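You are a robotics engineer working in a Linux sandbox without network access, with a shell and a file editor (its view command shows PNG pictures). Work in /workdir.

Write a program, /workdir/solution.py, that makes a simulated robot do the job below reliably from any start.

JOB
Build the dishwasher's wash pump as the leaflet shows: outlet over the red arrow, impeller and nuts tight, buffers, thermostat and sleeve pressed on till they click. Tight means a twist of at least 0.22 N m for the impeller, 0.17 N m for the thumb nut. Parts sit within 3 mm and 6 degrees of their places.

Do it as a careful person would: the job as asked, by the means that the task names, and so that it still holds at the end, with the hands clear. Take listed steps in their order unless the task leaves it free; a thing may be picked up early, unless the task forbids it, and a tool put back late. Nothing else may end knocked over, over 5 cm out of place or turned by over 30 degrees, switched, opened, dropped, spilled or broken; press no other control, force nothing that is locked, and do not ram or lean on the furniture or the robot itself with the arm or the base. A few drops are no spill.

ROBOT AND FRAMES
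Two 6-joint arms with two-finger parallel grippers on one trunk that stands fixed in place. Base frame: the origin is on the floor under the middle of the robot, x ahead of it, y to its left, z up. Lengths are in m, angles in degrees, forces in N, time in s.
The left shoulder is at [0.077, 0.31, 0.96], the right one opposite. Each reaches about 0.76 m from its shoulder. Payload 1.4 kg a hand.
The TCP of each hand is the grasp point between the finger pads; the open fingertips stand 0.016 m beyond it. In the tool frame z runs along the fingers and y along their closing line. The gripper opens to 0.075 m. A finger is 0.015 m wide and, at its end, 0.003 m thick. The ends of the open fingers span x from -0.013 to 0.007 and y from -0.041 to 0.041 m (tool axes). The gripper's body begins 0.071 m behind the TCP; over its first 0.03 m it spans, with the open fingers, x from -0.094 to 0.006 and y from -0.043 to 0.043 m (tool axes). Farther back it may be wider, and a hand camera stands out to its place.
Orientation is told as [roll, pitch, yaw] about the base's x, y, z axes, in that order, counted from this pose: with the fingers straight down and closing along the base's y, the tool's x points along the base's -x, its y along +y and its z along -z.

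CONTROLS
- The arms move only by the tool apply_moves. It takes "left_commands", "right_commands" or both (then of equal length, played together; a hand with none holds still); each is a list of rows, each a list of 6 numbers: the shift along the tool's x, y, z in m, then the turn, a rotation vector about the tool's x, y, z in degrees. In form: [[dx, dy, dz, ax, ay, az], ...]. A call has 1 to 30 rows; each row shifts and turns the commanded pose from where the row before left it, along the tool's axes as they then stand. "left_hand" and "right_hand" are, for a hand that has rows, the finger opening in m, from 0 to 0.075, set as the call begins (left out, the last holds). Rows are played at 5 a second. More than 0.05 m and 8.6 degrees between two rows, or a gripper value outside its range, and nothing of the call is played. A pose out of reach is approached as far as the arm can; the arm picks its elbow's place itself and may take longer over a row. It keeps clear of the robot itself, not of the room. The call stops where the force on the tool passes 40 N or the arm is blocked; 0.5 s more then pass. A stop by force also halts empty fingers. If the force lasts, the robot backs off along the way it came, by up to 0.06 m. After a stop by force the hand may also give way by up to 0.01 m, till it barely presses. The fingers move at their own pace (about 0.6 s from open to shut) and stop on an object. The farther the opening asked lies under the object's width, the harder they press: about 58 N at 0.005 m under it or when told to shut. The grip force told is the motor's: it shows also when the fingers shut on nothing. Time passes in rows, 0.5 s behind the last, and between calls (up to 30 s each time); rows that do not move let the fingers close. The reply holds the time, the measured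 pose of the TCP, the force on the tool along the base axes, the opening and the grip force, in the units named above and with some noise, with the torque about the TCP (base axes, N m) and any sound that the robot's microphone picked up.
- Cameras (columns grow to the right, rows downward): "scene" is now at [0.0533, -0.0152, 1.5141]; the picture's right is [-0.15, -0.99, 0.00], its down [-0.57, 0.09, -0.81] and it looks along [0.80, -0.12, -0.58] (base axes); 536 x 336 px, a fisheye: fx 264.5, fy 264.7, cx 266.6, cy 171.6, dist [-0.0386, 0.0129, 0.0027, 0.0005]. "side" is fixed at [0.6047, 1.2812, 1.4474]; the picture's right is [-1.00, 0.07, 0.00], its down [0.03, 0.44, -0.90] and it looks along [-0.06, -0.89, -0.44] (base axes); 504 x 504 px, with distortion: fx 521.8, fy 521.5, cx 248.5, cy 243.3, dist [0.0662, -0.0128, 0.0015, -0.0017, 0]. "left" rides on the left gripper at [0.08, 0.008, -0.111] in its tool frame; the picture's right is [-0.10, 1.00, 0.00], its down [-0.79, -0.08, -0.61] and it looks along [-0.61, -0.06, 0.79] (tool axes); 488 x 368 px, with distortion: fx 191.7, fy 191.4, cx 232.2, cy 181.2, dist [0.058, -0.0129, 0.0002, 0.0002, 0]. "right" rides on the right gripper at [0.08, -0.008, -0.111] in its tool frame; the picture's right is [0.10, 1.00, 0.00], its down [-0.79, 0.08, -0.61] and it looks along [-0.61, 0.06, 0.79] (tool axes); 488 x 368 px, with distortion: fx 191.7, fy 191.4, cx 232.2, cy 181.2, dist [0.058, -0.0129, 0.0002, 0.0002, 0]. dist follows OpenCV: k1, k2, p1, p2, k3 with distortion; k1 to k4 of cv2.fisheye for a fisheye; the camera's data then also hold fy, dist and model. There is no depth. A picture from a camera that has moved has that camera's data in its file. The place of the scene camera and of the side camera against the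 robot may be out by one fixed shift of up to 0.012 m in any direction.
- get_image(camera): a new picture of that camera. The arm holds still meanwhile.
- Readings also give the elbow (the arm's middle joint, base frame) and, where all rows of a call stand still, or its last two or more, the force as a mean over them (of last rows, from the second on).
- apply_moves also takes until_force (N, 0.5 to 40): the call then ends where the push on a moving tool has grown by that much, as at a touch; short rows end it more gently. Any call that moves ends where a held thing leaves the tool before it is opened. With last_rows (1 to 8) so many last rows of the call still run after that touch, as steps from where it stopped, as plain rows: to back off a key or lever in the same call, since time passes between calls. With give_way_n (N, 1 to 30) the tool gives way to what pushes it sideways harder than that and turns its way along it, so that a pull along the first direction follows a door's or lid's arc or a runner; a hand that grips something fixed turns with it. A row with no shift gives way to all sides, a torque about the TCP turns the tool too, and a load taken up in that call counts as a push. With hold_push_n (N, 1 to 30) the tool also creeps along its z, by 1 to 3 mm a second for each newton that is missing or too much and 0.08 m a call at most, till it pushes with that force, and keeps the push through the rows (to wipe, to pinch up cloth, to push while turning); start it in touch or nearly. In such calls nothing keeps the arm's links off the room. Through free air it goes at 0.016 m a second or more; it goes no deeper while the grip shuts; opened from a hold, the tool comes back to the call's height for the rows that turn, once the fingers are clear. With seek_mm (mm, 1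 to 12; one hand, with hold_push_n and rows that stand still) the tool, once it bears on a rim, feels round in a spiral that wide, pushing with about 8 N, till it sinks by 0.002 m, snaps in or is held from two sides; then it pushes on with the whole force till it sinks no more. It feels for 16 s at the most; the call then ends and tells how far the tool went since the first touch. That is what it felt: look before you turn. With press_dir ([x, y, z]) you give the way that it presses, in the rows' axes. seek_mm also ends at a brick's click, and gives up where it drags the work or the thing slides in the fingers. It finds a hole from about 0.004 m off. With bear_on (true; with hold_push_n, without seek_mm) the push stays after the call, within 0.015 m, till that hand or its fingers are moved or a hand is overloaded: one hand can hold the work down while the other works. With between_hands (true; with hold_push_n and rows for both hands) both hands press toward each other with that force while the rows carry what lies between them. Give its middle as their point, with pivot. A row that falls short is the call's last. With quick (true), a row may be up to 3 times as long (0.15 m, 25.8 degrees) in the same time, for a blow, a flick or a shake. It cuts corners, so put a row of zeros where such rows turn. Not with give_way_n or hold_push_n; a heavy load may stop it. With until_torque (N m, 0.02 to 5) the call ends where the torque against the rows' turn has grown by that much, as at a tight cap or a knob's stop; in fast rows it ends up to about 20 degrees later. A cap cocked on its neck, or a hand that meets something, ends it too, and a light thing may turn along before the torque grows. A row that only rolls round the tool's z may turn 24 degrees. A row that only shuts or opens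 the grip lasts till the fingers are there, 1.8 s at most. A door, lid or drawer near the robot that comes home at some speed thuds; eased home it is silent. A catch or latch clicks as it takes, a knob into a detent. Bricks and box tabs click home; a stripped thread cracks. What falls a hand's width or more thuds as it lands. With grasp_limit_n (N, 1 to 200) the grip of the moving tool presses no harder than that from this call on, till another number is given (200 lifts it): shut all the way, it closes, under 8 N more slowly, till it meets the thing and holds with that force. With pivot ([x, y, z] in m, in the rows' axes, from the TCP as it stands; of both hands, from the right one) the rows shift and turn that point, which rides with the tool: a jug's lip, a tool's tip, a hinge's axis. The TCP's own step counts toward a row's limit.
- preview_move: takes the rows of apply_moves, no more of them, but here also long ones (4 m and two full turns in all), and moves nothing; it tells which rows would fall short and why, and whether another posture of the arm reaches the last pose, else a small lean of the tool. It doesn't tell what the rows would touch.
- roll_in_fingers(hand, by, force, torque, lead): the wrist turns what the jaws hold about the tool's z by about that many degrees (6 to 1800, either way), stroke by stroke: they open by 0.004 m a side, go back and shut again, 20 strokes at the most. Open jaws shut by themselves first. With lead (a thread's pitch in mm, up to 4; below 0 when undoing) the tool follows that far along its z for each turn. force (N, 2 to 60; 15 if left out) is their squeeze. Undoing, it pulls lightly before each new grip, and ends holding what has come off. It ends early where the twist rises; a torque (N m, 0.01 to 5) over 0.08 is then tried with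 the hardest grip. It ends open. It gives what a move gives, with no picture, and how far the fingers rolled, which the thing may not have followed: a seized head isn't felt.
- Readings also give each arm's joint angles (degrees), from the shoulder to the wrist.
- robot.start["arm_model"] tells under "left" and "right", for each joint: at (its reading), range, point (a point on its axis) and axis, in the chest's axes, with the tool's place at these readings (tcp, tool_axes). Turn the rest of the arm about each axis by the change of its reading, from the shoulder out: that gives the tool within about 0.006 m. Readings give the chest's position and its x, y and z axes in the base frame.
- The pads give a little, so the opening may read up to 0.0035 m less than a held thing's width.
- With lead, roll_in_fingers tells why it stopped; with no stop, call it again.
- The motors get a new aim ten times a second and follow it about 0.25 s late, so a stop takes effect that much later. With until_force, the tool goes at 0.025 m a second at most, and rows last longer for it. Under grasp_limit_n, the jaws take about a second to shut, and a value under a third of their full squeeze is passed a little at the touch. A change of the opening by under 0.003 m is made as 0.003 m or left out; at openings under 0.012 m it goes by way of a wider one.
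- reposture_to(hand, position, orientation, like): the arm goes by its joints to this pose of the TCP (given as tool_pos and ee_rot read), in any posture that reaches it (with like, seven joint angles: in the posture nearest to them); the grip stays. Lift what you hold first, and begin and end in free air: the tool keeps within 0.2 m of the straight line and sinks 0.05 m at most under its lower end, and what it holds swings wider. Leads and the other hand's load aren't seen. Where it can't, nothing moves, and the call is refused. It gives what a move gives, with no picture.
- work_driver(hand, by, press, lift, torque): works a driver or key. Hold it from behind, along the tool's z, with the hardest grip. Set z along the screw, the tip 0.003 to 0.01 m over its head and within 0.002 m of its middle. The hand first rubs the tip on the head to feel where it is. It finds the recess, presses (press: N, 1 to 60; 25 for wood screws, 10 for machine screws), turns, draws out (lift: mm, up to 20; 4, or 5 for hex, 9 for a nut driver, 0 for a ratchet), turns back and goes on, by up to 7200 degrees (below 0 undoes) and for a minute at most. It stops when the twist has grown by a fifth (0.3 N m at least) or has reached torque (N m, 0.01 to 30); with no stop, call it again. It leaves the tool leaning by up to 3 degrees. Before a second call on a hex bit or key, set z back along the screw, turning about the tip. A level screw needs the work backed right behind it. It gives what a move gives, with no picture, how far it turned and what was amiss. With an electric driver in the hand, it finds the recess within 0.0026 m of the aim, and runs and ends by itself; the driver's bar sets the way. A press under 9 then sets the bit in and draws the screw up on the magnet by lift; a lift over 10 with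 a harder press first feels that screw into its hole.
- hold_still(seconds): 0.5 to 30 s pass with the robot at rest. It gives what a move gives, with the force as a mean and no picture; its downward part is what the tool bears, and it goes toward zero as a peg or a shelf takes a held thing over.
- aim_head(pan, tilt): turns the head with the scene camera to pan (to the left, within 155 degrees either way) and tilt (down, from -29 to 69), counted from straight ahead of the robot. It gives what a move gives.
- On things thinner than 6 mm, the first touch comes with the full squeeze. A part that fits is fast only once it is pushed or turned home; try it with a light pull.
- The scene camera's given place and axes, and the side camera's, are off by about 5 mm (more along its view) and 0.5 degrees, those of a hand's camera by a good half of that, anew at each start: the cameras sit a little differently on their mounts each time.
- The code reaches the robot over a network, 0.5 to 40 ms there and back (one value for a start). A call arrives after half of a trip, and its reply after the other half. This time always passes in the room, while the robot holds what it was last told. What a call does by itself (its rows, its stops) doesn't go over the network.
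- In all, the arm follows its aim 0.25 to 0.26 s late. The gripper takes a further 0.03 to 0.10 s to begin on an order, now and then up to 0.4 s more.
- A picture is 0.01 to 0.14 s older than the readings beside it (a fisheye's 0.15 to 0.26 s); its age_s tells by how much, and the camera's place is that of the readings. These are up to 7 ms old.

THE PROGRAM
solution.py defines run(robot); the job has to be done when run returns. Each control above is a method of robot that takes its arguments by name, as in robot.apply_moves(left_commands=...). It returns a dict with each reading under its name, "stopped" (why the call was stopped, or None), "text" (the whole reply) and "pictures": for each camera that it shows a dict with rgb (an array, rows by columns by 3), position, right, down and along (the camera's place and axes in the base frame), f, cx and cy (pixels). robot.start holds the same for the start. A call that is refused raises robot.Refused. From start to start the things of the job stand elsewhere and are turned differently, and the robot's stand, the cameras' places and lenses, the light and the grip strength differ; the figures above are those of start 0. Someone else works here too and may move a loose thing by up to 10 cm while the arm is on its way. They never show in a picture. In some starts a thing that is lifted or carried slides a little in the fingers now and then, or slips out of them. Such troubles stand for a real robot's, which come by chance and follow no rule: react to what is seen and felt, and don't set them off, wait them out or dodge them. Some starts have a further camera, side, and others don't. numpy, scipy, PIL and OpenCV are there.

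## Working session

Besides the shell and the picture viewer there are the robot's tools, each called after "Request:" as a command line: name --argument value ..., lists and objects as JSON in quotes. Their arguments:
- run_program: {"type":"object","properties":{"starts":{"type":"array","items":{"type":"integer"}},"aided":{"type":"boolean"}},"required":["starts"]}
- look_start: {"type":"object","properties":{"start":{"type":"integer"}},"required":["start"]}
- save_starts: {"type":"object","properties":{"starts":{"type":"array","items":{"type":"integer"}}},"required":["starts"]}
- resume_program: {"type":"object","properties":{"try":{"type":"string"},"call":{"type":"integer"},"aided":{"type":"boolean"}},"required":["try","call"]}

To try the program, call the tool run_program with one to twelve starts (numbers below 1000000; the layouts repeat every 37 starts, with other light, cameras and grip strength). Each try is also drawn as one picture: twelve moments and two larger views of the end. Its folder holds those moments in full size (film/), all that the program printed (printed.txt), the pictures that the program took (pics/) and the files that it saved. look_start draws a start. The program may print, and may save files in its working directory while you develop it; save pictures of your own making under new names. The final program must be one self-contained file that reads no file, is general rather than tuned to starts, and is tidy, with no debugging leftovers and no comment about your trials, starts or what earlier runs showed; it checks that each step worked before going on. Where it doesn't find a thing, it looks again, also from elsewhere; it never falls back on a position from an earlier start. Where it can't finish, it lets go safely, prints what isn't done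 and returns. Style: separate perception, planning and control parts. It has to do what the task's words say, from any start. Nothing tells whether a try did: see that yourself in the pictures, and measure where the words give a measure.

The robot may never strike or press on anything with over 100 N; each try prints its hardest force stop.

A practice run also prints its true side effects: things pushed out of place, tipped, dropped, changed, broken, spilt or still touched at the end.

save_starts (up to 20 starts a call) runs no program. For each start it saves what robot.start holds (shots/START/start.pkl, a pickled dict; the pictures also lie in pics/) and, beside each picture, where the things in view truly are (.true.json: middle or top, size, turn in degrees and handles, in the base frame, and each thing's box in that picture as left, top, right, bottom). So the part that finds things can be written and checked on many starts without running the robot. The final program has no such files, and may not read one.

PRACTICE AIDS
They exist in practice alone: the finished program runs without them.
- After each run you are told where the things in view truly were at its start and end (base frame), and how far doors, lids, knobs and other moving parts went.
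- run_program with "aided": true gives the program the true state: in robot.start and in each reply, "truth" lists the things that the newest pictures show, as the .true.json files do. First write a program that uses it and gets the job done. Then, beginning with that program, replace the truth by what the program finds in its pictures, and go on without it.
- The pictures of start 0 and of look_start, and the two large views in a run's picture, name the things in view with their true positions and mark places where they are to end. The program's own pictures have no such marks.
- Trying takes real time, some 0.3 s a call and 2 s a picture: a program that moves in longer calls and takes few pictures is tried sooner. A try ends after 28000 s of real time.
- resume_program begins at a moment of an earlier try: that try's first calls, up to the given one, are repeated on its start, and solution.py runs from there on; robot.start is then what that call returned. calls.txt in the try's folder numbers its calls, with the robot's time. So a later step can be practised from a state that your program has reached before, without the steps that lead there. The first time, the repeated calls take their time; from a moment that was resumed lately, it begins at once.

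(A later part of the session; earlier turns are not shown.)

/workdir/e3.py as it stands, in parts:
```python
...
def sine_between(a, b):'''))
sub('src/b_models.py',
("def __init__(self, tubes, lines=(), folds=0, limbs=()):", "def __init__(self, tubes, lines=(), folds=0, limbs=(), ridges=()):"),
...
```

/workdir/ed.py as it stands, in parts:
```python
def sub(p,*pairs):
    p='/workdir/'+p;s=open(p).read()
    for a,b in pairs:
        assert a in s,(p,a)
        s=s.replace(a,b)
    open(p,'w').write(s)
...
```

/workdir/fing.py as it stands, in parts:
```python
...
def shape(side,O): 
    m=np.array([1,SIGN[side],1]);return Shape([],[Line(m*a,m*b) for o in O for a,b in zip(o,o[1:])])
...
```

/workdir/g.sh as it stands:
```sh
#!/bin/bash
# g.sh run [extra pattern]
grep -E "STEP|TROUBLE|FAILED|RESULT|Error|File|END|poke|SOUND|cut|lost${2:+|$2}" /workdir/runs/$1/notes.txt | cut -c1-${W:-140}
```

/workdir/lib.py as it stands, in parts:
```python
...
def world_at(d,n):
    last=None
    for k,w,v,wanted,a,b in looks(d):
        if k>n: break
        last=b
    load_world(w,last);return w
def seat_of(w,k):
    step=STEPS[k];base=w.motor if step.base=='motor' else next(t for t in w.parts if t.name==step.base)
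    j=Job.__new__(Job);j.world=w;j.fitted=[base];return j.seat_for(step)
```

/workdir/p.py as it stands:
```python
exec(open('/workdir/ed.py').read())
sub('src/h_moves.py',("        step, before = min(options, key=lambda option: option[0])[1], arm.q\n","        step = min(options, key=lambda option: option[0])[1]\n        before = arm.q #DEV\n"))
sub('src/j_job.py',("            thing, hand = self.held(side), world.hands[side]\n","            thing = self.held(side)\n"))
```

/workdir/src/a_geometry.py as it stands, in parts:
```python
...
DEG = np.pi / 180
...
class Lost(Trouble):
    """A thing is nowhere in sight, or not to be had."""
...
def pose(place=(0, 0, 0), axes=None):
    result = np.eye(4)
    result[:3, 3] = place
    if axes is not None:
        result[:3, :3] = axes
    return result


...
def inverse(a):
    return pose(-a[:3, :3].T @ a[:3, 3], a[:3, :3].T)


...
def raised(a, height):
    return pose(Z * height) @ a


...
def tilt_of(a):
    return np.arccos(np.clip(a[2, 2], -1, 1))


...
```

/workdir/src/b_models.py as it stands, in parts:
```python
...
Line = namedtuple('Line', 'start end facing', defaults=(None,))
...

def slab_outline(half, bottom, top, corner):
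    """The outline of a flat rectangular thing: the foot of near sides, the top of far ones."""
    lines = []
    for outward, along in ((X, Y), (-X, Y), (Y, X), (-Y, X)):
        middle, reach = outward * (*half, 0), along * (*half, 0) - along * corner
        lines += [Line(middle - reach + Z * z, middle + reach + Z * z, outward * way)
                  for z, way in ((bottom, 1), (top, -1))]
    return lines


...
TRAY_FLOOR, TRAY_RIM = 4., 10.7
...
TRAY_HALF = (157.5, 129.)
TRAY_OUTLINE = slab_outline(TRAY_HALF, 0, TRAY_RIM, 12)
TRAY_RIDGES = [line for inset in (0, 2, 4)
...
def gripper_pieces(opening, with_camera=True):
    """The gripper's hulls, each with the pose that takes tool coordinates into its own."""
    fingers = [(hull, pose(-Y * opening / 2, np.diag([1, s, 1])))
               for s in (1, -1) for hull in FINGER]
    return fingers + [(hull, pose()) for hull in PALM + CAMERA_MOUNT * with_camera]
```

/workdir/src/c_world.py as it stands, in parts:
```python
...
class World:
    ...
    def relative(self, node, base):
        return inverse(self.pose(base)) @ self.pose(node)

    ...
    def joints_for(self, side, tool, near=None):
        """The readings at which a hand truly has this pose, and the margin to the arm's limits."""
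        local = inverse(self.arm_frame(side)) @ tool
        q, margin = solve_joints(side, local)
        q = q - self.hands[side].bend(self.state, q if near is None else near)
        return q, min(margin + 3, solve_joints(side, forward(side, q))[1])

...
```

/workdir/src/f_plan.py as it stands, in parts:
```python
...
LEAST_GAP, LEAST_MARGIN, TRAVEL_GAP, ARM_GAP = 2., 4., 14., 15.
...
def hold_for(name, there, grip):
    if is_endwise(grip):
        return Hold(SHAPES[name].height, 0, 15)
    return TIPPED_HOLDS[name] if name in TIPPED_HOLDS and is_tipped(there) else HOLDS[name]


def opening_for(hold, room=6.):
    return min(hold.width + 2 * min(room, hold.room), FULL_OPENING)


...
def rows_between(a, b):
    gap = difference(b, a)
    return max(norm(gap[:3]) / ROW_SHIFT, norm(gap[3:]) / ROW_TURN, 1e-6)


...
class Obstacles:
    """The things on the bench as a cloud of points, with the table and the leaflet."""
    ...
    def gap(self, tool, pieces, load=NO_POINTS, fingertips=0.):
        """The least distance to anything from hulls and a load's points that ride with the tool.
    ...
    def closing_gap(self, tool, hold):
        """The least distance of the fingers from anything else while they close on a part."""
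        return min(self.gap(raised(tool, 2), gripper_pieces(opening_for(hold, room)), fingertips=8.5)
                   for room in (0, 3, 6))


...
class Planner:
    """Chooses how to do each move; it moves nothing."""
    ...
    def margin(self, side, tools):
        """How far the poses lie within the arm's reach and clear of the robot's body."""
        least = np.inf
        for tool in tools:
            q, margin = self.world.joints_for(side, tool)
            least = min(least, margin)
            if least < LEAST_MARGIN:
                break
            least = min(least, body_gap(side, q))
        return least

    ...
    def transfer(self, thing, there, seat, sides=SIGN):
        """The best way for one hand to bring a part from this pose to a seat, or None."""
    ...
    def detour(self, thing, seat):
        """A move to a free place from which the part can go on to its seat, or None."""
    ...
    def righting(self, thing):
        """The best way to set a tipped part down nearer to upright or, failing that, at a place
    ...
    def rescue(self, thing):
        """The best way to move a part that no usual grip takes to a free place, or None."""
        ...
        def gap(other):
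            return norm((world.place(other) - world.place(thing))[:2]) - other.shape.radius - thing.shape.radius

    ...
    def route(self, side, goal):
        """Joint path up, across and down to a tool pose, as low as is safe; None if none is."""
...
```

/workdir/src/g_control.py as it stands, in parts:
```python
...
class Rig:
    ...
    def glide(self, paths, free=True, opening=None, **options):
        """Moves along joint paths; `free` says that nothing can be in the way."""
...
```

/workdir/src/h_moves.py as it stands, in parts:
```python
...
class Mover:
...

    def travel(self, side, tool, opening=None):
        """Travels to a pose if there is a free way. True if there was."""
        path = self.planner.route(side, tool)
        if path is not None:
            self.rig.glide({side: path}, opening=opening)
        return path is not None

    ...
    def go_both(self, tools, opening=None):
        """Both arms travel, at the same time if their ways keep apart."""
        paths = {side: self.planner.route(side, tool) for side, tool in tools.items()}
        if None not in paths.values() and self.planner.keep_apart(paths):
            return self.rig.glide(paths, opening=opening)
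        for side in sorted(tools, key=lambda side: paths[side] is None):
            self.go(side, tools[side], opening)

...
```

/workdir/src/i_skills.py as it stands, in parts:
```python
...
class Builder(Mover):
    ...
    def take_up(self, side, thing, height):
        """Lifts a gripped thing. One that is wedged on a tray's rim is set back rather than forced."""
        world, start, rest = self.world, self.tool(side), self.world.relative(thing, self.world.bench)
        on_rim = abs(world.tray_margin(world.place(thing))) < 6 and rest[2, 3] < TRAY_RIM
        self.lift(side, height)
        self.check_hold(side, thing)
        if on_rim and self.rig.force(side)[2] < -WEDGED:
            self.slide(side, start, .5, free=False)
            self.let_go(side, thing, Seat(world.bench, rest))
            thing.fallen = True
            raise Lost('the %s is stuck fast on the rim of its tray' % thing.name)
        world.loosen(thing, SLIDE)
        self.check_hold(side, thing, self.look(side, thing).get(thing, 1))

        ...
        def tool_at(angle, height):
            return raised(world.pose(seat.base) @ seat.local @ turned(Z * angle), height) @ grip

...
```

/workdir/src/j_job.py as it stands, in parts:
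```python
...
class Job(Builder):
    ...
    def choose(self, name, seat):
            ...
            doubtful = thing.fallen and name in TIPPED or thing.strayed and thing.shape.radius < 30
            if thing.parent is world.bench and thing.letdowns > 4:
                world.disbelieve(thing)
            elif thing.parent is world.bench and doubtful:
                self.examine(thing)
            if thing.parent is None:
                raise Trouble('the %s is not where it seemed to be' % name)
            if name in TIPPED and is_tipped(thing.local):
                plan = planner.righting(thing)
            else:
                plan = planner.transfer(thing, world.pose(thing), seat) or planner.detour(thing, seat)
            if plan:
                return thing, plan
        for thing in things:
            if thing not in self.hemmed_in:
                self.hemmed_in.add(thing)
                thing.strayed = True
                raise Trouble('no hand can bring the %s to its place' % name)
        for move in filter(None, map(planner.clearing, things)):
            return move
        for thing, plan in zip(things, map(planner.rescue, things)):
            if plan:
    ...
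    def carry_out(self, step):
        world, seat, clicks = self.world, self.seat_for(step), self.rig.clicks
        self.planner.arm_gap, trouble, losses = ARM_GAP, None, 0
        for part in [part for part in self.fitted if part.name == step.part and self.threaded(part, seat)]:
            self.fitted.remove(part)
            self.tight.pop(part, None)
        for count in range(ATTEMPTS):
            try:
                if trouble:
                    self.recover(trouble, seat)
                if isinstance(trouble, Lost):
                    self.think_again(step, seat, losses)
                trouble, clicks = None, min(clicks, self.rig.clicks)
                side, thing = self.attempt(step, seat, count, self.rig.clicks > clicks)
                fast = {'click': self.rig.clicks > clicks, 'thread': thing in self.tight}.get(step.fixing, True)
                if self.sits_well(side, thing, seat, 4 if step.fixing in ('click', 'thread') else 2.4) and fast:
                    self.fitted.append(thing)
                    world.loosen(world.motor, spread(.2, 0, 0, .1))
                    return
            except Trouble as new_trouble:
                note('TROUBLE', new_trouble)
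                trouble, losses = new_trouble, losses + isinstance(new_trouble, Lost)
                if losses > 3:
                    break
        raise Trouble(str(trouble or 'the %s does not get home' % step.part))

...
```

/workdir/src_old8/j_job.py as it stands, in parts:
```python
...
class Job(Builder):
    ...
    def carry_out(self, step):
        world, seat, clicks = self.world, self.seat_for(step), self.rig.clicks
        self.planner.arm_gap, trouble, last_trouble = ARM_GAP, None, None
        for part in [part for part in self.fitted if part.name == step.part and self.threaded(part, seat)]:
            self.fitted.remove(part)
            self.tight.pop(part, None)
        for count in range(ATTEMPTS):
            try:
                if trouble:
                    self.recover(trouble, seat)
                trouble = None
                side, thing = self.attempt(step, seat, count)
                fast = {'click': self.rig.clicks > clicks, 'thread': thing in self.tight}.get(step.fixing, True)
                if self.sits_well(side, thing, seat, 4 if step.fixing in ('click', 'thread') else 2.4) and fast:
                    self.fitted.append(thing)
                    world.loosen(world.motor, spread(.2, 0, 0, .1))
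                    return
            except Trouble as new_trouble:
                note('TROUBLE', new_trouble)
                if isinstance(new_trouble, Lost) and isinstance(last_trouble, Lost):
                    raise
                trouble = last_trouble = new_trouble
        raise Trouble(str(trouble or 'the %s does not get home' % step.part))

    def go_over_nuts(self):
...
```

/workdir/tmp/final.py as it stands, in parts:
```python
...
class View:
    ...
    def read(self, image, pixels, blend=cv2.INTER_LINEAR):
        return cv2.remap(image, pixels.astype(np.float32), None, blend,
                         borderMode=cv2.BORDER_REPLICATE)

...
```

```bash
cd /workdir && grep -a "cut" runs/029_*/notes.txt runs/028_*/notes.txt | grep -av "left the tool" | cut -c1-260 | head -50; W=170 ./g.sh 029_start148 'TROUBLE|plan|examined|lost|rests|survey' | sed -n '1,50p'
```

```text
runs/029_start149/notes.txt: 836 1045.2 cut None [('right hand out of reach, approached as far as the arm can', "row 8 (row 8: the arm would meet the robot's body; short by 0.001 m and 5.0 degrees)")]
runs/029_start149/notes.txt: 883 1108.4 cut None [('right hand out of reach, approached as far as the arm can', "row 10 (row 10: the arm would meet the robot's body; short by 0.001 m and 7.0 degrees)")]
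runs/029_start149/notes.txt:1058 1396.3 cut None [('right hand out of reach, approached as far as the arm can', "row 13 (row 13: the arm would meet the robot's body; short by 0.004 m and 7.0 degrees)")]
runs/029_start149/notes.txt:1068 1414.5 cut None [('right hand out of reach, approached as far as the arm can', "row 12 (row 12: the arm would meet the robot's body; short by 0.004 m and 6.0 degrees)")]
runs/029_start149/notes.txt:1078 1430.0 cut None [('right hand out of reach, approached as far as the arm can', "row 12 (row 12: the arm would meet the robot's body; short by 0.003 m and 5.0 degrees)")]
runs/029_start164/notes.txt:  71   94.0 cut None [('left hand out of reach, approached as far as the arm can', "row 1 (row 1: the arm can't take that pose from this posture; short by 0.0 m and 3.0 degrees)")]
runs/029_start164/notes.txt: 233  267.3 cut stopped in row 2 (left hand): the force on the tool passed its limit at 40 N (the readings are from after the stop); the commanded pose is now the measured one []
runs/029_start183/notes.txt: 312  373.1 cut stopped in row 1 (left hand): the force on the tool passed its limit at 40 N (the readings are from after the stop); the commanded pose is now the measured one []
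runs/029_start183/notes.txt: 340  404.6 cut stopped in row 1 (left hand): the force on the tool passed its limit at 40 N (the readings are from after the stop); the commanded pose is now the measured one []
runs/028_start126/notes.txt:1119 1338.0 cut None [('right hand out of reach, approached as far as the arm can', "row 1 (row 1: the arm can't take that pose from this posture; short by 0.0 m and 3.0 degrees)")]
runs/028_start126/notes.txt:1213 1456.1 cut stopped in row 4 (left hand): the arm was blocked; the commanded pose is now the measured one []
runs/028_start126/notes.txt:1240 1491.8 cut stopped in row 4 (right hand): the arm was blocked; the commanded pose is now the measured one []
runs/028_start126/notes.txt:1273 1529.6 cut stopped in row 4 (right hand): the arm was blocked (hand on something outside); the commanded pose is now the measured one []
runs/028_start126/notes.txt:1298 1562.7 cut stopped in row 4 (right hand): the arm was blocked; the commanded pose is now the measured one []
runs/028_start126/notes.txt:1330 1599.4 cut stopped in row 4 (right hand): the arm was blocked (hand on something outside); the commanded pose is now the measured one []
runs/028_start126/notes.txt:1354 1631.6 cut stopped in row 4 (right hand): the arm was blocked; the commanded pose is now the measured one []
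runs/028_start140/notes.txt:1473 1880.0 cut stopped in row 4 (left hand): the arm was blocked (hand on something outside); the commanded pose is now the measured one []
runs/028_start140/notes.txt:1499 1913.6 cut stopped in row 4 (left hand): the arm was blocked (hand on something outside); the commanded pose is now the measured one []
runs/028_start140/notes.txt:1530 1952.1 cut stopped in row 4 (left hand): the arm was blocked (hand on something outside); the commanded pose is now the measured one []
runs/028_start144/notes.txt: 983 1231.4 cut stopped in row 5 (right hand): the torque grew by the amount asked; the commanded pose is now the measured one []
runs/028_start144/notes.txt:1224 1526.8 cut stopped in row 4 (left hand): the arm was blocked (hand on something outside); the commanded pose is now the measured one []
runs/028_start147/notes.txt: 175  217.5 cut stopped in row 1 (left hand): the force on the tool passed its limit at 48 N (the readings are from after the stop); the commanded pose is now the measured one []
runs/028_start147/notes.txt: 190  236.5 cut stopped in row 1 (left hand): the force on the tool passed its limit at 48 N (the readings are from after the stop); the commanded pose is now the measured one []
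   9   11.3 survey missing ['buffer', 'sleeve', 'buffer']
  12   24.2 survey missing ['buffer', 'buffer']
  15   27.9 survey missing ['buffer', 'buffer']
  18   30.5 survey missing []
  71   93.0 STEP 0 buffer 184.89 21.88
  71   93.0 plan buffer right 15.36 motor lean 36.00
 109  132.1 SOUND heard snap
 118  137.7 RESULT buffer merit 0.68 [-0.52  0.78  0.16] [-0.41 -0.   -0.  ] z 8.46 
 118  137.7 STEP 1 buffer 281.45 27.99
 118  137.7 plan buffer left 10.34 motor lean 42.00
 120  145.6 lost buffer 0.26
 123  148.5 rests buffer [(np.float64(0.24), 90, 4), (np.float64(0.21), 90, -178), (np.float64(0.19), 0, 108), (np.float64(0.17), 15, 0), (np.float64(0.16), 180, 0)]
 125  154.7 rests buffer [(np.float64(0.36), 90, 4), (np.float64(0.36), 90, -178), (np.float64(0.35), 0, 108), (np.float64(0.35), 180, 0), (np.float64(0.26), 15, 0)]
 127  157.7 rests buffer [(np.float64(0.61), 0, 139), (np.float64(0.55), 90, 4), (np.float64(0.53), 90, -178), (np.float64(0.53), 180, 0), (np.float64(0.39), 15, 0)]
 127  157.7 examined buffer None 
 127  157.7 TROUBLE the buffer is not where it seemed to be
 136  169.5 survey missing []
 138  180.7 rests buffer [(np.float64(0.11), 90, 160), (np.float64(0.1), 0, 0), (np.float64(0.1), 90, -20), (np.float64(0.09), 180, 0)]
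 140  185.4 rests buffer [(np.float64(0.33), 90, -13), (np.float64(0.24), 180, 0), (np.float64(0.21), 90, 160), (np.float64(0.17), 0, 0)]
 142  188.2 rests buffer [(np.float64(0.57), 90, -13), (np.float64(0.47), 90, 160), (np.float64(0.36), 180, 0), (np.float64(0.31), 0, 0)]
 145  196.5 rests buffer [(np.float64(0.73), 91, -12), (np.float64(0.62), 90, 161), (np.float64(0.53), 180, 138), (np.float64(0.48), 0, 67)]
 145  196.5 examined buffer None 
 145  196.5 TROUBLE the buffer is not where it seemed to be
 152  207.2 survey missing []
 154  215.4 rests buffer [(np.float64(0.23), 91, -84), (np.float64(0.21), 179, 134), (np.float64(0.18), 1, 155), (np.float64(0.16), 90, 97)]
 156  221.0 rests buffer [(np.float64(0.45), 180, 124), (np.float64(0.41), 1, 155), (np.float64(0.39), 91, -84), (np.float64(0.34), 90, 97)]
 158  223.9 rests buffer [(np.float64(0.7), 179, 122), (np.float64(0.6), 1, 155), (np.float64(0.5), 91, -84), (np.float64(0.46), 90, 97)]
 158  223.9 examined buffer None 
 158  223.9 TROUBLE the buffer is not where it seemed to be
 165  232.7 survey missing []
 167  239.9 rests buffer [(np.float64(0.28), 17, 23), (np.float64(0.28), 90, -100), (np.float64(0.25), 180, 0), (np.float64(0.24), 90, 80), (np.float64(0.24), 0, 0)]
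 169  244.3 rests buffer [(np.float64(0.44), 17, 22), (np.float64(0.39), 0, 0), (np.float64(0.38), 90, -100), (np.float64(0.38), 180, 0), (np.float64(0.38), 90, 80)]
 171  247.0 rests buffer [(np.float64(0.66), 17, 22), (np.float64(0.58), 0, 0), (np.float64(0.57), 90, 80), (np.float64(0.56), 180, 0), (np.float64(0.55), 90, -99)]
 174  256.9 rests buffer [(np.float64(0.72), 17, 22), (np.float64(0.66), 0, 0), (np.float64(0.65), 90, 80), (np.float64(0.63), 180, 0), (np.float64(0.62), 90, -99)]
 174  256.9 examined buffer None 
 174  256.9 TROUBLE the buffer is not where it seemed to be
 182  270.8 survey missing []
 184  277.6 rests buffer [(np.float64(0.21), 180, 0), (np.float64(0.19), 90, 80), (np.float64(0.18), 90, -100), (np.float64(0.17), 0, 0)]
 186  280.5 rests buffer [(np.float64(0.35), 180, 0), (np.float64(0.35), 90, 80), (np.float64(0.31), 90, -100), (np.float64(0.31), 0, 0)]
 189  288.7 rests buffer [(np.float64(0.4), 90, 80), (np.float64(0.39), 180, 0), (np.float64(0.35), 0, 0), (np.float64(0.34), 90, -100)]
 189  288.7 examined buffer None 
 189  288.7 TROUBLE the buffer is not where it seemed to be
 196  299.2 survey missing []
 198  306.1 rests buffer [(np.float64(0.21), 90, -180), (np.float64(0.19), 90, 2), (np.float64(0.19), 180, 0), (np.float64(0.16), 0, -34)]
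 200  311.6 rests buffer [(np.float64(0.35), 90, 2), (np.float64(0.33), 90, -180), (np.float64(0.31), 180, 0), (np.float64(0.28), 0, -34)]
 202  315.3 rests buffer [(np.float64(0.6), 90, -2), (np.float64(0.54), 90, -180), (np.float64(0.48), 180, 110), (np.float64(0.42), 0, -34)]
 202  315.3 examined buffer None 
 202  315.3 TROUBLE the buffer is not where it seemed to be
 208  324.5 survey missing []
 210  331.0 rests buffer [(np.float64(0.61), 1, 143), (np.float64(0.52), 90, 147), (np.float64(0.49), 179, -166), (np.float64(0.38), 90, -31)]
```

```bash
cd /workdir && grep -a -E 'TROUBLE|plan |FAILED' runs/029_start153/notes.txt | cut -c1-130 | head -70; sed -n '/^class Planner/,/def margin/p' src/f_plan.py; grep -n "def rows_between" -A6 src/a_geometry.py; grep -n "class .*Trouble" -A2 src/a_geometry.py
```

```text
  71   99.7 plan buffer right 1.16 bench lean 134.52
 101  144.9 plan buffer right 1.78 bench lean 54.35
 124  185.7 plan buffer right 16.60 motor lean 8.00
 283  349.4 TROUBLE the buffer does not go on
 307  390.9 plan buffer right 15.44 motor lean 8.00
 365  467.4 plan buffer right -0.14 bench lean 141.44
 393  512.9 plan buffer right 1.61 bench lean 42.75
 426  570.4 plan buffer right 17.66 motor lean 8.00
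 478  627.2 plan capacitor right 16.44 motor lean 22.00
 524  676.3 plan slinger left -32.25 bench lean 135.23
 534  687.3 TROUBLE the fingers do not get to the slinger
 543  704.5 plan slinger left -33.13 bench lean 135.19
 554  721.4 TROUBLE the fingers do not get to the slinger
 563  737.1 plan slinger left -35.10 bench lean 135.00
 575  749.3 TROUBLE the fingers do not get to the slinger
 584  763.6 plan slinger left -36.13 bench lean 135.24
 597  782.0 TROUBLE the fingers do not get to the slinger
 606  797.7 plan slinger left -36.38 bench lean 135.69
 631  823.9 TROUBLE stopped in row 3 (left hand): the held thing left the tool; the commanded pose is now the measured one
 642  842.3 plan slinger left -38.23 bench lean 135.58
 655  855.9 TROUBLE the fingers do not get to the slinger
 664  870.1 plan slinger left -36.24 bench lean 134.87
 689  898.5 TROUBLE the slinger is stuck fast on the rim of its tray
 698  912.4 plan slinger left -49.38 bench lean 135.23
 722  940.2 TROUBLE the slinger is stuck fast on the rim of its tray
 731  954.7 plan slinger left -49.61 bench lean 135.61
 750  976.6 TROUBLE stopped in row 3 (left hand): the held thing left the tool; the commanded pose is now the measured one
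 762  995.8 plan slinger left -33.43 bench lean 135.69
 772 1011.5 plan slinger left -34.13 bench lean 136.60
 782 1027.2 plan slinger left -35.24 bench lean 135.84
 790 1036.9 TROUBLE the fingers do not get to the slinger
 799 1050.5 plan slinger left -37.03 bench lean 135.23
 821 1101.1 TROUBLE the fingers did not close on the slinger
 830 1114.6 plan slinger left -38.14 bench lean 135.22
 839 1124.7 TROUBLE the fingers do not get to the slinger
 844 1130.6 TROUBLE the slinger is not where it seemed to be
 857 1148.3 plan slinger left -25.36 bench lean 119.60
 867 1165.3 TROUBLE no hand can bring the slinger to its place
 875 1180.3 TROUBLE no hand can take up the slinger
 886 1197.7 plan slinger right 12.19 bench lean 42.00
 906 1217.9 TROUBLE no hand can take up the slinger
 928 1255.5 TROUBLE the slinger is not where it seemed to be
 949 1293.2 TROUBLE the slinger is not where it seemed to be
 963 1321.7 TROUBLE the slinger is not where it seemed to be
 974 1344.4 TROUBLE the slinger is not where it seemed to be
 974 1344.4 FAILED 3 the slinger is not where it seemed to be
class Planner:
    """Chooses how to do each move; it moves nothing."""

    def __init__(self, world):
        self.world, self.arm_gap = world, ARM_GAP
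        self.failures = []  # tool poses in which a grip has not worked

    def body(self, side):
        """The hulls of a hand as it is now, and the points of what it holds."""
        hand = self.world.hands[side]
        load = [transform(thing.local, thing.shape.cloud[::3])
                for thing in self.world.things if thing.parent is hand]
        return gripper_pieces(hand.opening), np.concatenate([NO_POINTS] + load)

    def margin(self, side, tools):
36:class Trouble(Exception):
37-    """A step did not work out."""
38-
--
40:class Crowded(Trouble):
41-    """The robot found no room for a move."""
42-
--
44:class Slipped(Trouble):
45-    """A held thing has left the fingers, or seems to have."""
46-
--
48:class Lost(Trouble):
49-    """A thing is nowhere in sight, or not to be had."""
50-
```

```bash
cd /workdir && sed -n '215,462p' src/i_skills.py; awk '$1>=222 && $1<=236' runs/029_start164/notes.txt | cut -c1-190; awk '$1>=303 && $1<=345' runs/029_start183/notes.txt | cut -c1-190
```

```text
                  for share in (.5, 1)]
        return self.planner.lookout(OTHER[side], thing, tools, elsewhere)

    def bring(self, side, thing, seat):
        """Carries a held thing over its seat, with the other hand's camera placed to watch.
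        Tells whether the thing has got there, and whether the motor or what is on it shows."""
        world, other = self.world, OTHER[side]
        lookout = self.lookout_for(side, thing, seat)
        goals = {side: self.tool_over(thing, seat, seat.clear + 20)}
        if lookout is None or rows_between(lookout, self.tool(other)) > .01:
            goals[other] = self.parking(other) if lookout is None else lookout
        self.go_both(goals)
        self.check_hold(side, thing)
        world.loosen(thing, SLIDE)
        seen = [self.look(camera, thing, world.motor) for camera in SIGN if self.planner.in_sight(camera, thing)]
        self.check_hold(side, thing, max((merits.get(thing, 0) for merits in seen), default=1))
        twist = self.offset(thing, seat, seat.clear + 20)[0]
        pump = [merits[member] for merits in seen for member in world.family(world.motor)
                if member in merits and member.shape.radius > 30]
        note('brought', twist[:3], twist[3:] / DEG, [fmt(m.get(thing, -1)) for m in seen], [fmt(m) for m in pump])
        return norm(twist[3:]) < 12 * DEG and norm(twist[:3]) < 15, max(pump, default=1) > GONE

    def steer(self, side, thing, seat, height, free=False):
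        """One small move of a held thing toward a height on its seat's axis; how far it is left
        off that axis."""
        radius = 56. * bool(thing.shape.folds and seat.gate)
        twist, point = self.offset(thing, seat, height)
        twist[2] = min(twist[2], max(twist[2] - 1, 0))
        self.creep(side, point, twist, radius, free)
        self.check_hold(side, thing)
        twist = self.offset(thing, seat)[0]
        note('steer', height, 'h', -twist[2], twist[:2], twist[3:] / DEG, self.rig.force(side))
        return np.hypot(norm(twist[:2]), radius * twist[5])

    def sink(self, side, thing, seat, goal, stride, beyond=4.):
        """Lets a held thing down to a height, in strides so short that the soft arm presses only
        lightly on what stops it. True if it got there."""
        aim = height = self.height(thing, seat)
        while height > goal:
            aim = max(min(aim, height) - stride, goal - beyond, height - max(stride, 5))
            self.steer(side, thing, seat, aim, free=beyond < 2)
            before, height = height, self.height(thing, seat)
            if height > max(before - .5, goal) and before - aim > min(beyond, 4) - .1:
                return False
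        return True

    def align(self, side, thing, seat):
        """Brings a held thing exactly onto its seat's axis, a little over the gate."""
        self.sink(side, thing, seat, seat.gate + 9.5, 14, 1.5)
        for height, leeway in ((seat.gate + 5, .6), (seat.gate + 2.2, .3)):
            self.world.loosen(thing, SLIDE / 4)
            self.watch(thing)
            for _ in range(4):
                if self.steer(side, thing, seat, height, free=True) < leeway:
                    break

    def wiggle(self, side, thing, seat, reach):
        """Rubs a held thing to and fro on what it has caught on, till it sinks. True if it did."""
        start, pull = self.height(thing, seat), 1.2
        lead = transform(thing.local, Z * LEADING.get(thing.name, 0))
        for k in range(12):
            target = polar(reach * (.6 + k / 28), 2.6 * k)
            way = (target + self.offset(thing, seat)[0][:3]) * (1, 1, 0)
            way /= norm(way) + 1e-9
            swing = turned(Z * .4 * DEG * reach * np.sin(1.7 * k) * bool(thing.shape.folds))
            turn = self.as_turned(thing, seat)
            tool = self.tool_over(thing, turn._replace(local=turn.local @ swing), start - 1.5)
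            self.push(side, pose(target) @ tool, way * pull - Z * 2, lead)
            self.check_hold(side, thing)
            twist = self.offset(thing, seat)[0]
            note('wiggle', k, 'h', -twist[2], 'at', -twist[:2], 'for', target[:2], 'pull', pull, self.rig.force(side))
            if -twist[2] < start - 2.2:
                return True
            pull = np.clip(pull + .3 * (target + twist[:3]) @ way, 0, 4)
        return False

    def thread(self, side, thing, seat):
        """Gets a held thing onto or into what begins at its seat's gate."""
        for reach in (1.6, 2.2, 1.6, 3.):
            self.align(side, thing, seat)
            for rubbed in (False, True):
                if (self.sink(side, thing, seat, seat.gate - 3.2, 2.5)
                        and self.sink(side, thing, seat, threading_height(seat), 5)):
                    if rubbed or norm(self.offset(thing, seat)[0][:2]) > 2.5:
                        self.world.loosen(thing, SLIDE)
                        self.watch(thing)
                    if self.threaded(thing, seat):
                        note('THREADED', thing.name)
                        return
                if not self.wiggle(side, thing, seat, reach):
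                    break
            self.rig.ease(side)
            self.lift(side, max(seat.gate + 10 - self.height(thing, seat), 10), .5)
            self.look_anew(side, thing, seat)
        raise Trouble('the %s does not go on' % thing.name)

    def look_anew(self, side, thing, seat):
        """Doubts how a thing sits in the fingers, and has the other hand look from a new side."""
        self.world.loosen(thing, SLIDE * 3)
        self.watch(thing)
        lookout = self.lookout_for(side, thing, seat, elsewhere=True)
        if lookout is not None and self.travel(OTHER[side], lookout):
            self.watch(thing)

    def run_down(self, side, thing, seat, loose):
        """Lets a threaded part down as far as it goes; a `loose` one must get to its seat."""
        stride = 5 if HOLDS[thing.name].nip else 8
        for _ in range(3):
            if (self.sink(side, thing, seat, 1.2, stride) or not loose or self.height(thing, seat) < 3.7
                    or not self.wiggle(side, thing, seat, 1.6)):
                break
        note('down', self.height(thing, seat))

    def press(self, side, point, most, way=12.):
        """Pushes down at a point of the tool, harder and harder till something clicks, the push
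        reaches so many newtons, or the tool has come to rest beyond the expected way."""
        rig, start, clicks, force, felt, depth = self.rig, self.tool(side), self.rig.clicks, 3., 0., 0.
        if self.planner.arms_gap(side, pushing_aim(side, rig.arms[side].q, most)) < 2 * ARM_GAP + 10:
            self.park(OTHER[side])
        while max(force, felt) < most and rig.clicks == clicks:
            self.push(side, raised(start, -depth - 1.5), -Z * force, point)
            before, depth = depth, max(start[2, 3] - self.tool(side)[2, 3], 0)
            felt, room = norm(rig.force(side)), LONGEST_LEAD / rig.arms[side].lead() - 1
            if way + force / 6 < depth < before + 1.5 or depth > way + 10 or room < .03:
                break
            note('press', force, rig.force(side), difference(self.tool(side), start)[:3], difference(self.tool(side), start)[3:] / DEG)
            force += min(np.clip((most + 2 - felt) / 3, 1, 3.5 if depth < before + 3 else 1), room * force)
        rig.ease(side)
        note('eased', rig.force(side))

    def poke(self, thing, spots, opening, most):
        """Presses on a part with the fingertips."""
        plan = self.planner.touch(thing, spots, opening, most)
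        if plan is None:
            raise Trouble('the fingers find no way to the %s' % thing.name)
        note('poke', thing.name, plan.side, 'lean', tilt_of(-plan.grip) / DEG)
        side = plan.side
        if self.approach(side, thing, raised(plan.grip, 5.5 if opening else 2.5), opening and opening + 7, .7):
            if opening:
                self.rig.grip(side, opening, 10)
            for depth in (0, 1.5, 3, 4.5):
                here, goal = (tool @ pose(TOE) for tool in (self.tool(side), self.world.pose(thing) @ plan.grip))
                twist = difference(raised(goal, -depth), here) * (1, 1, 1, 0, 0, 0)
                note('feel', depth, twist[:3], self.rig.force(side))
                if depth and twist[2] < -3:
                    break
                self.creep(side, here[:3, 3], twist, free=False)
            self.press(side, TOE, most)
            if opening:
                self.rig.grip(side, opening + 7)
            self.world.loosen(thing, spread(.3, 3, 2, 0))
        return side

    def turn(self, side, path, force):
        """Follows the joint path of a turn while pushing down; the torque that is left at its end."""
        arm = self.rig.arms[side]
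        aims = arm.aims_along(path)[0]
        pushing = [aim + lead_for(side, q, -Z * force, PINCH) for q, aim in zip(path, aims)]
        self.rig.play({side: pushing + aims[-1:]}, quick=True)
        return self.rig.twist(side)

    def screw(self, side, thing, seat):
        """Screws a held part on, stroke by stroke, and tightens it. The squeeze is such that the
        fingers slip before the thread comes to harm. The hand ends up holding the part.
        Returns the angle by which the part turned before it first felt tight."""
        world, rig = self.world, self.rig
        seat, grip = self.as_turned(thing, seat), inverse(thing.local)

        def tool_at(angle, height):
            return raised(world.pose(seat.base) @ seat.local @ turned(Z * angle), height) @ grip

        def arc(start, end, height, hop=0.):
            shares = stations(abs(end - start) / (2.9 * ROW_TURN))
            heights = height + hop * np.sqrt(abs(np.sin(np.pi * shares)))
            return [world.joints_for(side, tool_at(*stop))[0] for stop in zip(start + shares * (end - start), heights)]

        low, high = self.planner.twist_range(side, thing, tool_at)
        note('range', low / DEG, high / DEG, 'lean', tilt_of(-self.tool(side)) / DEG)
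        if high - low < 35 * DEG:
            raise Trouble('the hand has no room to turn the %s' % thing.name)
        if min(self.planner.arms_gap(side, q) for q in arc(low, high, 0)) < self.planner.arm_gap:
            self.park(OTHER[side])
        angle, total, slack, snug_turn, strokes, torques = 0., 0., 0., 0., 0, [0., 0.]
        tight = TIGHT[thing.name] + FRICTION_TORQUE
        while min(torques[-2:]) < tight:
            if total > 4500 * DEG:
                raise Trouble('the %s does not get tight' % thing.name)
            if angle < low + 5 * DEG:
                if strokes % 3 == 0:
                    self.look(side, thing)
                self.leave(thing, seat)
                rig.glide({side: [rig.arms[side].q] * 2 + arc(angle, high, self.height(thing, seat), HOP)},
                          opening=HOLDS[thing.name].width + 9, quick=True, until_torque=SNAGGED)
                self.take_hold(side, thing)
                angle, strokes = high, strokes + 1
            height = self.height(thing, seat)
            snug = (max(torques[-2:]) > SNUG or len(torques) < 4) and height < 3.5
            longest = (15 if snug else 95 if height < 2 else 360) * DEG
            step = (angle - low) / np.ceil((angle - low) / longest)
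            try:
                torques.append(self.turn(side, arc(angle, angle - step, height - .5), 2.5 * (not snug)))
            except Slipped:
                rig.grip(side, opening_for(HOLDS[thing.name]))
                world.put(thing, seat.base, raised(seat.local, height), spread(.5, 1, .5, 0))
                raise
            angle, total, snug_turn = angle - step, total + step, snug_turn + step * snug
            slack += step * (max(torques[:-1]) < tight)
            note('tighten' if snug else 'turn', total / DEG, 'h', self.height(thing, seat), 'tq', rig.reply[side + '_torque'], 'lag', difference(tool_at(angle, 0), self.tool(side))[[0, 1, 5]] / (1, 1, DEG), 'w', world.hands[side].opening, rig.reply[side + '_finger_force'], true_of(thing))
            if snug_turn > 240 * DEG and np.mean(torques[-8:]) > tight - FRICTION_TORQUE / 2:
                break
        rig.ease(side)
        return slack

    def drag(self, side, place):
        """Slides the held motor over the mat to a place, pulling as hard as that takes, and
        upward as well to ease its friction."""
        start = self.tool(side)
        way = (place - self.world.place(self.world.motor)) * (1, 1, 0)
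        along, pull, done = way / norm(way), 9., 0.
        for _ in range(40):
            if done > norm(way) - 4 or pull > 19:
                break
            ahead = min(done + 10, norm(way))
            self.push(side, pose(along * ahead) @ start, (along + .7 * Z) * pull, PINCH)
            done = (self.tool(side) - start)[:3, 3] @ along
            pull += np.clip(.2 * (ahead - done), -2, 1.5)
        note('dragged', done, norm(way), pull)
        self.push(side, pose(along * done) @ start, 0 * X, PINCH)

    def put_down(self, side, thing, seat):
        """Sets a held thing down on the bench."""
        self.go(side, self.tool_over(thing, seat, 18))
        self.check_hold(side, thing)
        self.look(side, thing)
        self.sink(side, thing, seat, -1, 6, 3)
        self.rig.ease(side)
        self.let_go(side, thing, seat)
        there = self.world.pose(self.world.bench) @ seat.local
        toppling = rest_tilt(thing.name, tilt_of(there)) - tilt_of(there)
        if thing.name in TIPPED and (is_tipped(there) or abs(toppling) > 4 * DEG):
            rest = turned(polar(toppling, bearing(there[:, 2]) + 90 * DEG)) @ there
            middle = transform(self.world.pose(thing), thing.shape.middle)
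            self.world.lay(thing, self.world.set_over(thing, rest, middle), spread(4, .4, 1, 6))
            thing.fallen = True
        self.lift(side, hover_for(thing.name))
        self.look(side, thing)


 222  256.7 refit slinger 0.57 0.68 [ 0.47  0.18  0.02 -0.   -0.03  0.  ]
 222  256.7 refit heater tube 0.16 0.63 [2.88 6.1  0.16 0.09 0.08 0.  ]
 222  256.7 refit guide ring 0.29 0.59 [ 0.95  3.02  0.03 -0.01  0.02  0.  ]
 222  256.7 look left {slinger:0.68}
 224  258.2 look left {slinger:0.65}
 225  259.4 creep [ 0.03  2.5  -3.75] dq [ 0.    0.71  0.   -0.72  0.73  0.  ] miss [ 0.12 -0.49  0.52 -0.35 -0.05 -0.35] [-0.84  0.59  1.12]
 226  260.1 creep [ 0.74 -0.59 -1.26] dq [ 0.    0.24  0.   -0.31  0.    0.98] miss [-0.12  0.22 -0.03 -0.04  0.13  0.3 ] [-0.23 -0.6  -1.15]
 227  260.9 creep [0.2  0.48 1.08] dq [ 0.    0.    0.   -0.07  0.   -0.48] miss [ 0.15 -0.04 -0.01 -0.32 -0.02 -0.43] [ 1.24  1.6  -0.65]
 229  262.6 creep [ 2.2   0.44 -1.64] dq [ 0.    0.35  0.   -0.78  0.    0.31] miss [-0.01 -0.34  0.01  0.81 -0.   -0.31] [-2.43 -0.55  1.53]
 230  263.5 creep [ 4.12  0.93 -2.61] dq [ 0.    0.57  0.   -1.39  0.    0.44] miss [ 0.01 -0.5  -0.    1.28 -0.01 -0.2 ] [-3.8  -1.01  2.31]
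 231  264.6 creep [ 5.31  1.31 -3.17] dq [ 0.    0.7   0.   -1.78  0.    0.44] miss [-0.1  -0.61  0.    1.1   0.29 -0.05] [-2.71 -0.45  2.99]
 232  265.5 creep [-0.47 -0.33 -3.78] dq [ 0.    0.7   0.   -0.46  0.    0.25] miss [-0.1  -0.71 -0.11  0.64  0.1  -0.25] [0.6  0.05 4.11]
 232  265.5 at grip slinger [-1.19 -0.23 -1.48] [-1.19  0.98 -0.65] [-0.7  0.1  3.7]
 233  267.3 cut stopped in row 2 (left hand): the force on the tool passed its limit at 40 N (the readings are from after the stop); the commanded pose is now the measured one []
 234  268.0 TROUBLE stopped in row 2 (left hand): the force on the tool passed its limit at 40 N (the readings are from after the stop); the commanded pose is now the measured one
 235  268.0 look left {slinger:0.44}
 303  365.6 look left {seal seat:0.57}
 305  366.9 look left {seal seat:0.57}
 306  367.9 creep [ 2.05  0.87 -0.39] dq [ 0.    0.35 -0.46  0.    0.    0.07] miss [-0.08  0.25 -0.03 -0.13  0.25  0.31] [-0.05  0.02 -1.27]
 307  368.6 creep [ 0.14 -0.05  1.34] dq [ 0.    0.   -0.42  0.66  0.    0.14] miss [-0.02  0.15 -0.23 -0.26  0.02 -0.13] [ 2.14  1.03 -0.04]
 308  369.3 creep [-2.4  -1.17  0.02] dq [0.   0.   0.   0.59 0.   0.08] miss [ 0.08 -0.   -0.08  0.38 -0.1  -0.06] [-1.11 -0.25 -0.07]
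 310  371.0 creep [-0.13 -0.16 -1.89] dq [ 0.    0.33  0.   -0.22  0.    0.1 ] miss [ 0.   -0.33  0.    0.22  0.   -0.1 ] [0.13 0.16 1.89]
 311  371.9 creep [-0.22 -0.28 -3.22] dq [ 0.    0.57  0.   -0.37  0.    0.16] miss [-0.12 -0.26  0.03  0.17  0.01  0.  ] [ 0.19 -0.69  1.37]
 311  371.9 at grip seal seat [-0.11  0.78 -0.05] [ 0.36 -0.97 -0.07] [-0.6  0.3  0.6]
 312  373.1 cut stopped in row 1 (left hand): the force on the tool passed its limit at 40 N (the readings are from after the stop); the commanded pose is now the measured one []
 313  373.8 TROUBLE stopped in row 1 (left hand): the force on the tool passed its limit at 40 N (the readings are from after the stop); the commanded pose is now the measured one
 314  373.8 look left {seal seat:0.52}
 317  379.1 look left {seal seat:0.54}
 318  380.4 creep [-4.05  0.72 -6.  ] dq [ 0.    1.    0.09  0.    0.   -0.12] miss [ 0.08  0.33  0.02 -0.32  0.02  0.11] [ 0.29  0.39 -1.76]
 318  380.4 steer 14.58 h 12.87 [-0.23 -0.4 ] [-0.28 -0.5  -0.01] [-3.4 -0.4  0.9]
 319  381.3 creep [-0.23 -0.4  -6.  ] dq [ 0.    1.13  0.   -0.84  0.    0.54] miss [-0.05 -0.16  0.02 -0.29 -0.11 -0.11] [ 1.62 -0.82  0.91]
 319  381.3 steer 6.87 h 7.76 [-1.59  0.72] [-0.09 -0.41 -0.  ] [-0.9 -0.5  0.2]
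 320  382.2 creep [-1.59  0.72 -6.  ] dq [ 0.    1.31 -0.39  0.    0.   -0.58] miss [-0.11  0.07 -0.42  0.06  0.01  0.19] [ 2.57 -1.14  1.12]
 320  382.2 steer 1.76 h 2.71 [-2.27  1.16] [-0.28 -1.04 -0.01] [-3.3  1.5  1.1]
 321  383.1 creep [-2.27  1.16 -6.  ] dq [ 0.    1.21 -0.26  0.    0.   -0.98] miss [ 0.03 -0.34 -0.37  0.08 -0.11  0.37] [ 3.66 -1.09  3.28]
 321  383.1 steer -3.29 h -0.06 [-3.64  1.08] [-0.36 -1.32 -0.02] [-3.1  0.6  2.6]
 322  384.1 creep [-3.64  1.08 -3.94] dq [ 0.    0.68  0.    0.26  0.   -0.63] miss [-0.04 -0.52 -0.3   0.14  0.07  0.35] [ 3.52 -0.88  3.91]
 322  384.1 steer -4 h -0.09 [-3.62  0.9 ] [-0.52 -1.53 -0.02] [-1.4  1.   3.1]
 326  387.0 look left {seal seat:0.49}
 330  392.4 plan seal seat left 17.28 motor lean 15.00
 332  397.6 look left {seal seat:0.55}
 334  399.1 look left {seal seat:0.53}
 335  400.1 creep [-0.13 -0.35 -1.52] dq [ 0.    0.38 -0.17  0.    0.    0.46] miss [-0.07  0.15  0.05  0.09 -0.07  0.1 ] [-1.44 -0.47 -1.08]
 336  400.8 creep [1.41 0.4  1.06] dq [ 0.    0.   -0.33  0.28  0.   -0.77] miss [-0.02  0.    0.33 -0.28  0.03  0.39] [-1.29 -0.15 -1.06]
 337  401.5 creep [1.31 0.22 1.06] dq [ 0.    0.   -0.33  0.29  0.   -0.53] miss [ 0.08  0.2  -0.57  0.21 -0.02  0.  ] [ 2.76 -0.1   0.81]
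 339  403.3 creep [-2.5   0.98 -1.72] dq [ 0.    0.    0.53 -0.31  0.   -0.67] miss [ 0.06  0.2  -0.27  0.01 -0.12 -0.19] [ 1.35 -0.1  -0.17]
 339  403.3 at grip seal seat [-1.37  0.12  0.14] [-0.34  0.33  1.18] [0.7 0.2 0.3]
 340  404.6 cut stopped in row 1 (left hand): the force on the tool passed its limit at 40 N (the readings are from after the stop); the commanded pose is now the measured one []
 341  405.3 TROUBLE stopped in row 1 (left hand): the force on the tool passed its limit at 40 N (the readings are from after the stop); the commanded pose is now the measured one
 342  405.3 look left {seal seat:0.55}
 345  409.3 look left {seal seat:0.54}
```

```bash
cd /workdir && export OMP_NUM_THREADS=1 OPENBLAS_NUM_THREADS=1 && python - <<'E'
exec(open('/workdir/ed.py').read())
sub('src/b_models.py',
('''def slab_outline(half, bottom, top, corner):
    """The outline of a flat rectangular thing: the foot of near sides, the top of far ones."""
    lines = []
    for outward, along in ((X, Y), (-X, Y), (Y, X), (-Y, X)):
        middle, reach = outward * (*half, 0), along * (*half, 0) - along * corner
        lines += [Line(middle - reach + Z * z, middle + reach + Z * z, outward * way)
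                  for z, way in ((bottom, 1), (top, -1))]
    return lines
''','''def slab_outline(half, bottom, top, corner, rim=False):
    """The outline of a flat rectangular thing: the foot of near sides, the top of far ones.
    The top of a rim shows from both sides."""
    lines = []
    for outward, along in ((X, Y), (-X, Y), (Y, X), (-Y, X)):
        middle, reach = outward * (*half, 0), along * (*half, 0) - along * corner
        lines += [Line(middle - reach + Z * z, middle + reach + Z * z, facing)
                  for z, facing in ((bottom, outward), (top, None if rim else -outward))]
    return lines
'''),
('slab_outline(TRAY_HALF, 0, TRAY_RIM, 12)','slab_outline(TRAY_HALF, 0, TRAY_RIM, 12, rim=True)'))
sub('src/a_geometry.py',
('''    """A thing is nowhere in sight, or not to be had."""
''','''    """A thing is nowhere in sight, or not to be had."""


class Stuck(Lost):
    """A part does not come free where it lies."""
'''))
sub('src/f_plan.py',
('''        self.failures = []  # tool poses in which a grip has not worked
''','''        self.failures = []  # tool poses in which a grip has not worked
        self.refused = []  # tool poses that an arm has fallen short of
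'''),
('''        for tool in tools:
            q, margin = self.world.joints_for(side, tool)
            least = min(least, margin)
''','''        for tool in tools:
            if any(rows_between(tool, other) < .5 for other in self.refused):
                return -np.inf
            q, margin = self.world.joints_for(side, tool)
            least = min(least, margin)
'''))
sub('src/h_moves.py',
('''    def travel(self, side, tool, opening=None):
        """Travels to a pose if there is a free way. True if there was."""
        path = self.planner.route(side, tool)
        if path is not None:
            self.rig.glide({side: path}, opening=opening)
''','''    def follow(self, paths, opening):
        """Follows joint paths through free air. Where an arm falls short, no plan leads it again."""
        try:
            self.rig.glide(paths, opening=opening)
        except Crowded:
            self.planner.refused += [self.world.tool_at(side, path[-1]) for side, path in paths.items()]
            raise

    def travel(self, side, tool, opening=None):
        """Travels to a pose if there is a free way. True if there was."""
        path = self.planner.route(side, tool)
        if path is not None:
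            self.follow({side: path}, opening)
'''),
('''            return self.rig.glide(paths, opening=opening)
        for side in sorted''','''            return self.follow(paths, opening)
        for side in sorted'''))
sub('src/i_skills.py',("raise Lost('the %s is stuck fast","raise Stuck('the %s is stuck fast"))
sub('src/j_job.py',
('''                plan = planner.righting(thing)
            else:
                plan = planner.transfer(thing, world.pose(thing), seat) or planner.detour(thing, seat)
''','''                plan = planner.righting(thing)
            else:
                awkward = thing.parent is world.bench and thing.letdowns in (2, 4) and thing.shape.radius < 30
                plan = (awkward and planner.rescue(thing) or planner.transfer(thing, world.pose(thing), seat)
                        or planner.detour(thing, seat))
'''),
("self.planner.arm_gap, trouble, losses = ARM_GAP, None, 0","self.planner.arm_gap, self.planner.refused, trouble, losses = ARM_GAP, [], None, 0"),
('''                trouble, losses = new_trouble, losses + isinstance(new_trouble, Lost)
''','''                trouble = new_trouble
                losses += isinstance(trouble, Lost) + isinstance(trouble, Stuck)
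'''))
E
grep -n "def rows_between" -A6 src/*.py; grep -n "^ROW_" src/*.py; grep -n "def stations" -A4 src/*.py; grep -n "def tool_at" -A4 src/c_world.py; grep -n "def hover_for" -A4 src/*.py; grep -n "^HOVER" src/*.py
cat > tmp/resc.py <<'E'
import sys;sys.path.insert(0,'/workdir')
from lib import *
w=world_at('029_start149',811);P=Planner(w);seat=seat_of(w,14)
nut=[p for p in w.parts if p.name=='nut' and p.parent is w.bench][0]
print(w.relative(nut,w.trays[1])[:3,3])
def show(name,p):
    if not p: return print(name,None)
    tool=w.pose(nut)@p.grip;O=Obstacles(w,[nut]);hold=hold_for('nut',w.pose(nut),p.grip)
    print(name,p.side,round(p.score,1),'lean',round(tilt_of(-tool)/DEG),'closing',(inverse(w.pose(w.trays[1]))@tool)[:3,1],'z',tool[2,3],'gap',O.gap(raised(tool,2.5),gripper_pieces(opening_for(hold)),fingertips=8),O.closing_gap(tool,hold),'margin',P.margin(p.side,[tool]))
    return tool
for k in range(3):
    t=time.time();tool=show('transfer',P.transfer(nut,w.pose(nut),seat));show('detour',P.detour(nut,seat));show('rescue',P.rescue(nut));print(time.time()-t)
    if tool is not None: P.failures.append(tool)
E
python tmp/resc.py
```

```text
src/f_plan.py:137:def rows_between(a, b):
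src/f_plan.py-138-    gap = difference(b, a)
src/f_plan.py-139-    return max(norm(gap[:3]) / ROW_SHIFT, norm(gap[3:]) / ROW_TURN, 1e-6)
src/f_plan.py-140-
src/f_plan.py-141-
src/f_plan.py-142-def arm_balls(side, q, opening):
src/f_plan.py-143-    """Balls (x, y, z, radius) that enclose an arm."""
src/f_plan.py:33:ROW_SHIFT, ROW_TURN = 46., 8.2 * DEG
src/f_plan.py:126:def stations(length):
src/f_plan.py-127-    """Shares of a way that is `length` rows long, with short steps at both ends."""
src/f_plan.py-128-    result, left = [], length
src/f_plan.py-129-    for stride in itertools.chain((.12, .45), itertools.repeat(.9)):
src/f_plan.py-130-        if result and left < .03:
224:    def tool_at(self, side, q):
225-        return self.arm_frame(side) @ forward(side, q + self.hands[side].bend(self.state, q))
226-
227-    def add(self, name):
228-        """A thing that has not been found yet."""
src/f_plan.py:59:def hover_for(name):
src/f_plan.py-60-    return max(HOVER, SHAPES[name].height + 15 - HOLDS[name].tip)
src/f_plan.py-61-
src/f_plan.py-62-
src/f_plan.py-63-def grip_on(name, heading, lean, aside=0.):
src/f_plan.py:31:HOVER = 45.  # height from which a hand comes straight down on its work
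[-174.32  -20.5    -0.37]
transfer None
detour None
rescue right 8.8 lean 14 closing [0.01 1.   0.  ] z 765.3766047294484 gap 4.822025929772282 4.469701386918954 margin 26.286586759837846
4.673789978027344
transfer None
detour None
rescue right 8.8 lean 14 closing [0.01 1.   0.  ] z 765.3766047294484 gap 4.822025929772282 4.469701386918954 margin 26.286586759837846
4.514560699462891
transfer None
detour None
rescue right 8.8 lean 14 closing [0.01 1.   0.  ] z 765.3766047294484 gap 4.822025929772282 4.469701386918954 margin 26.286586759837846
4.266942501068115
```

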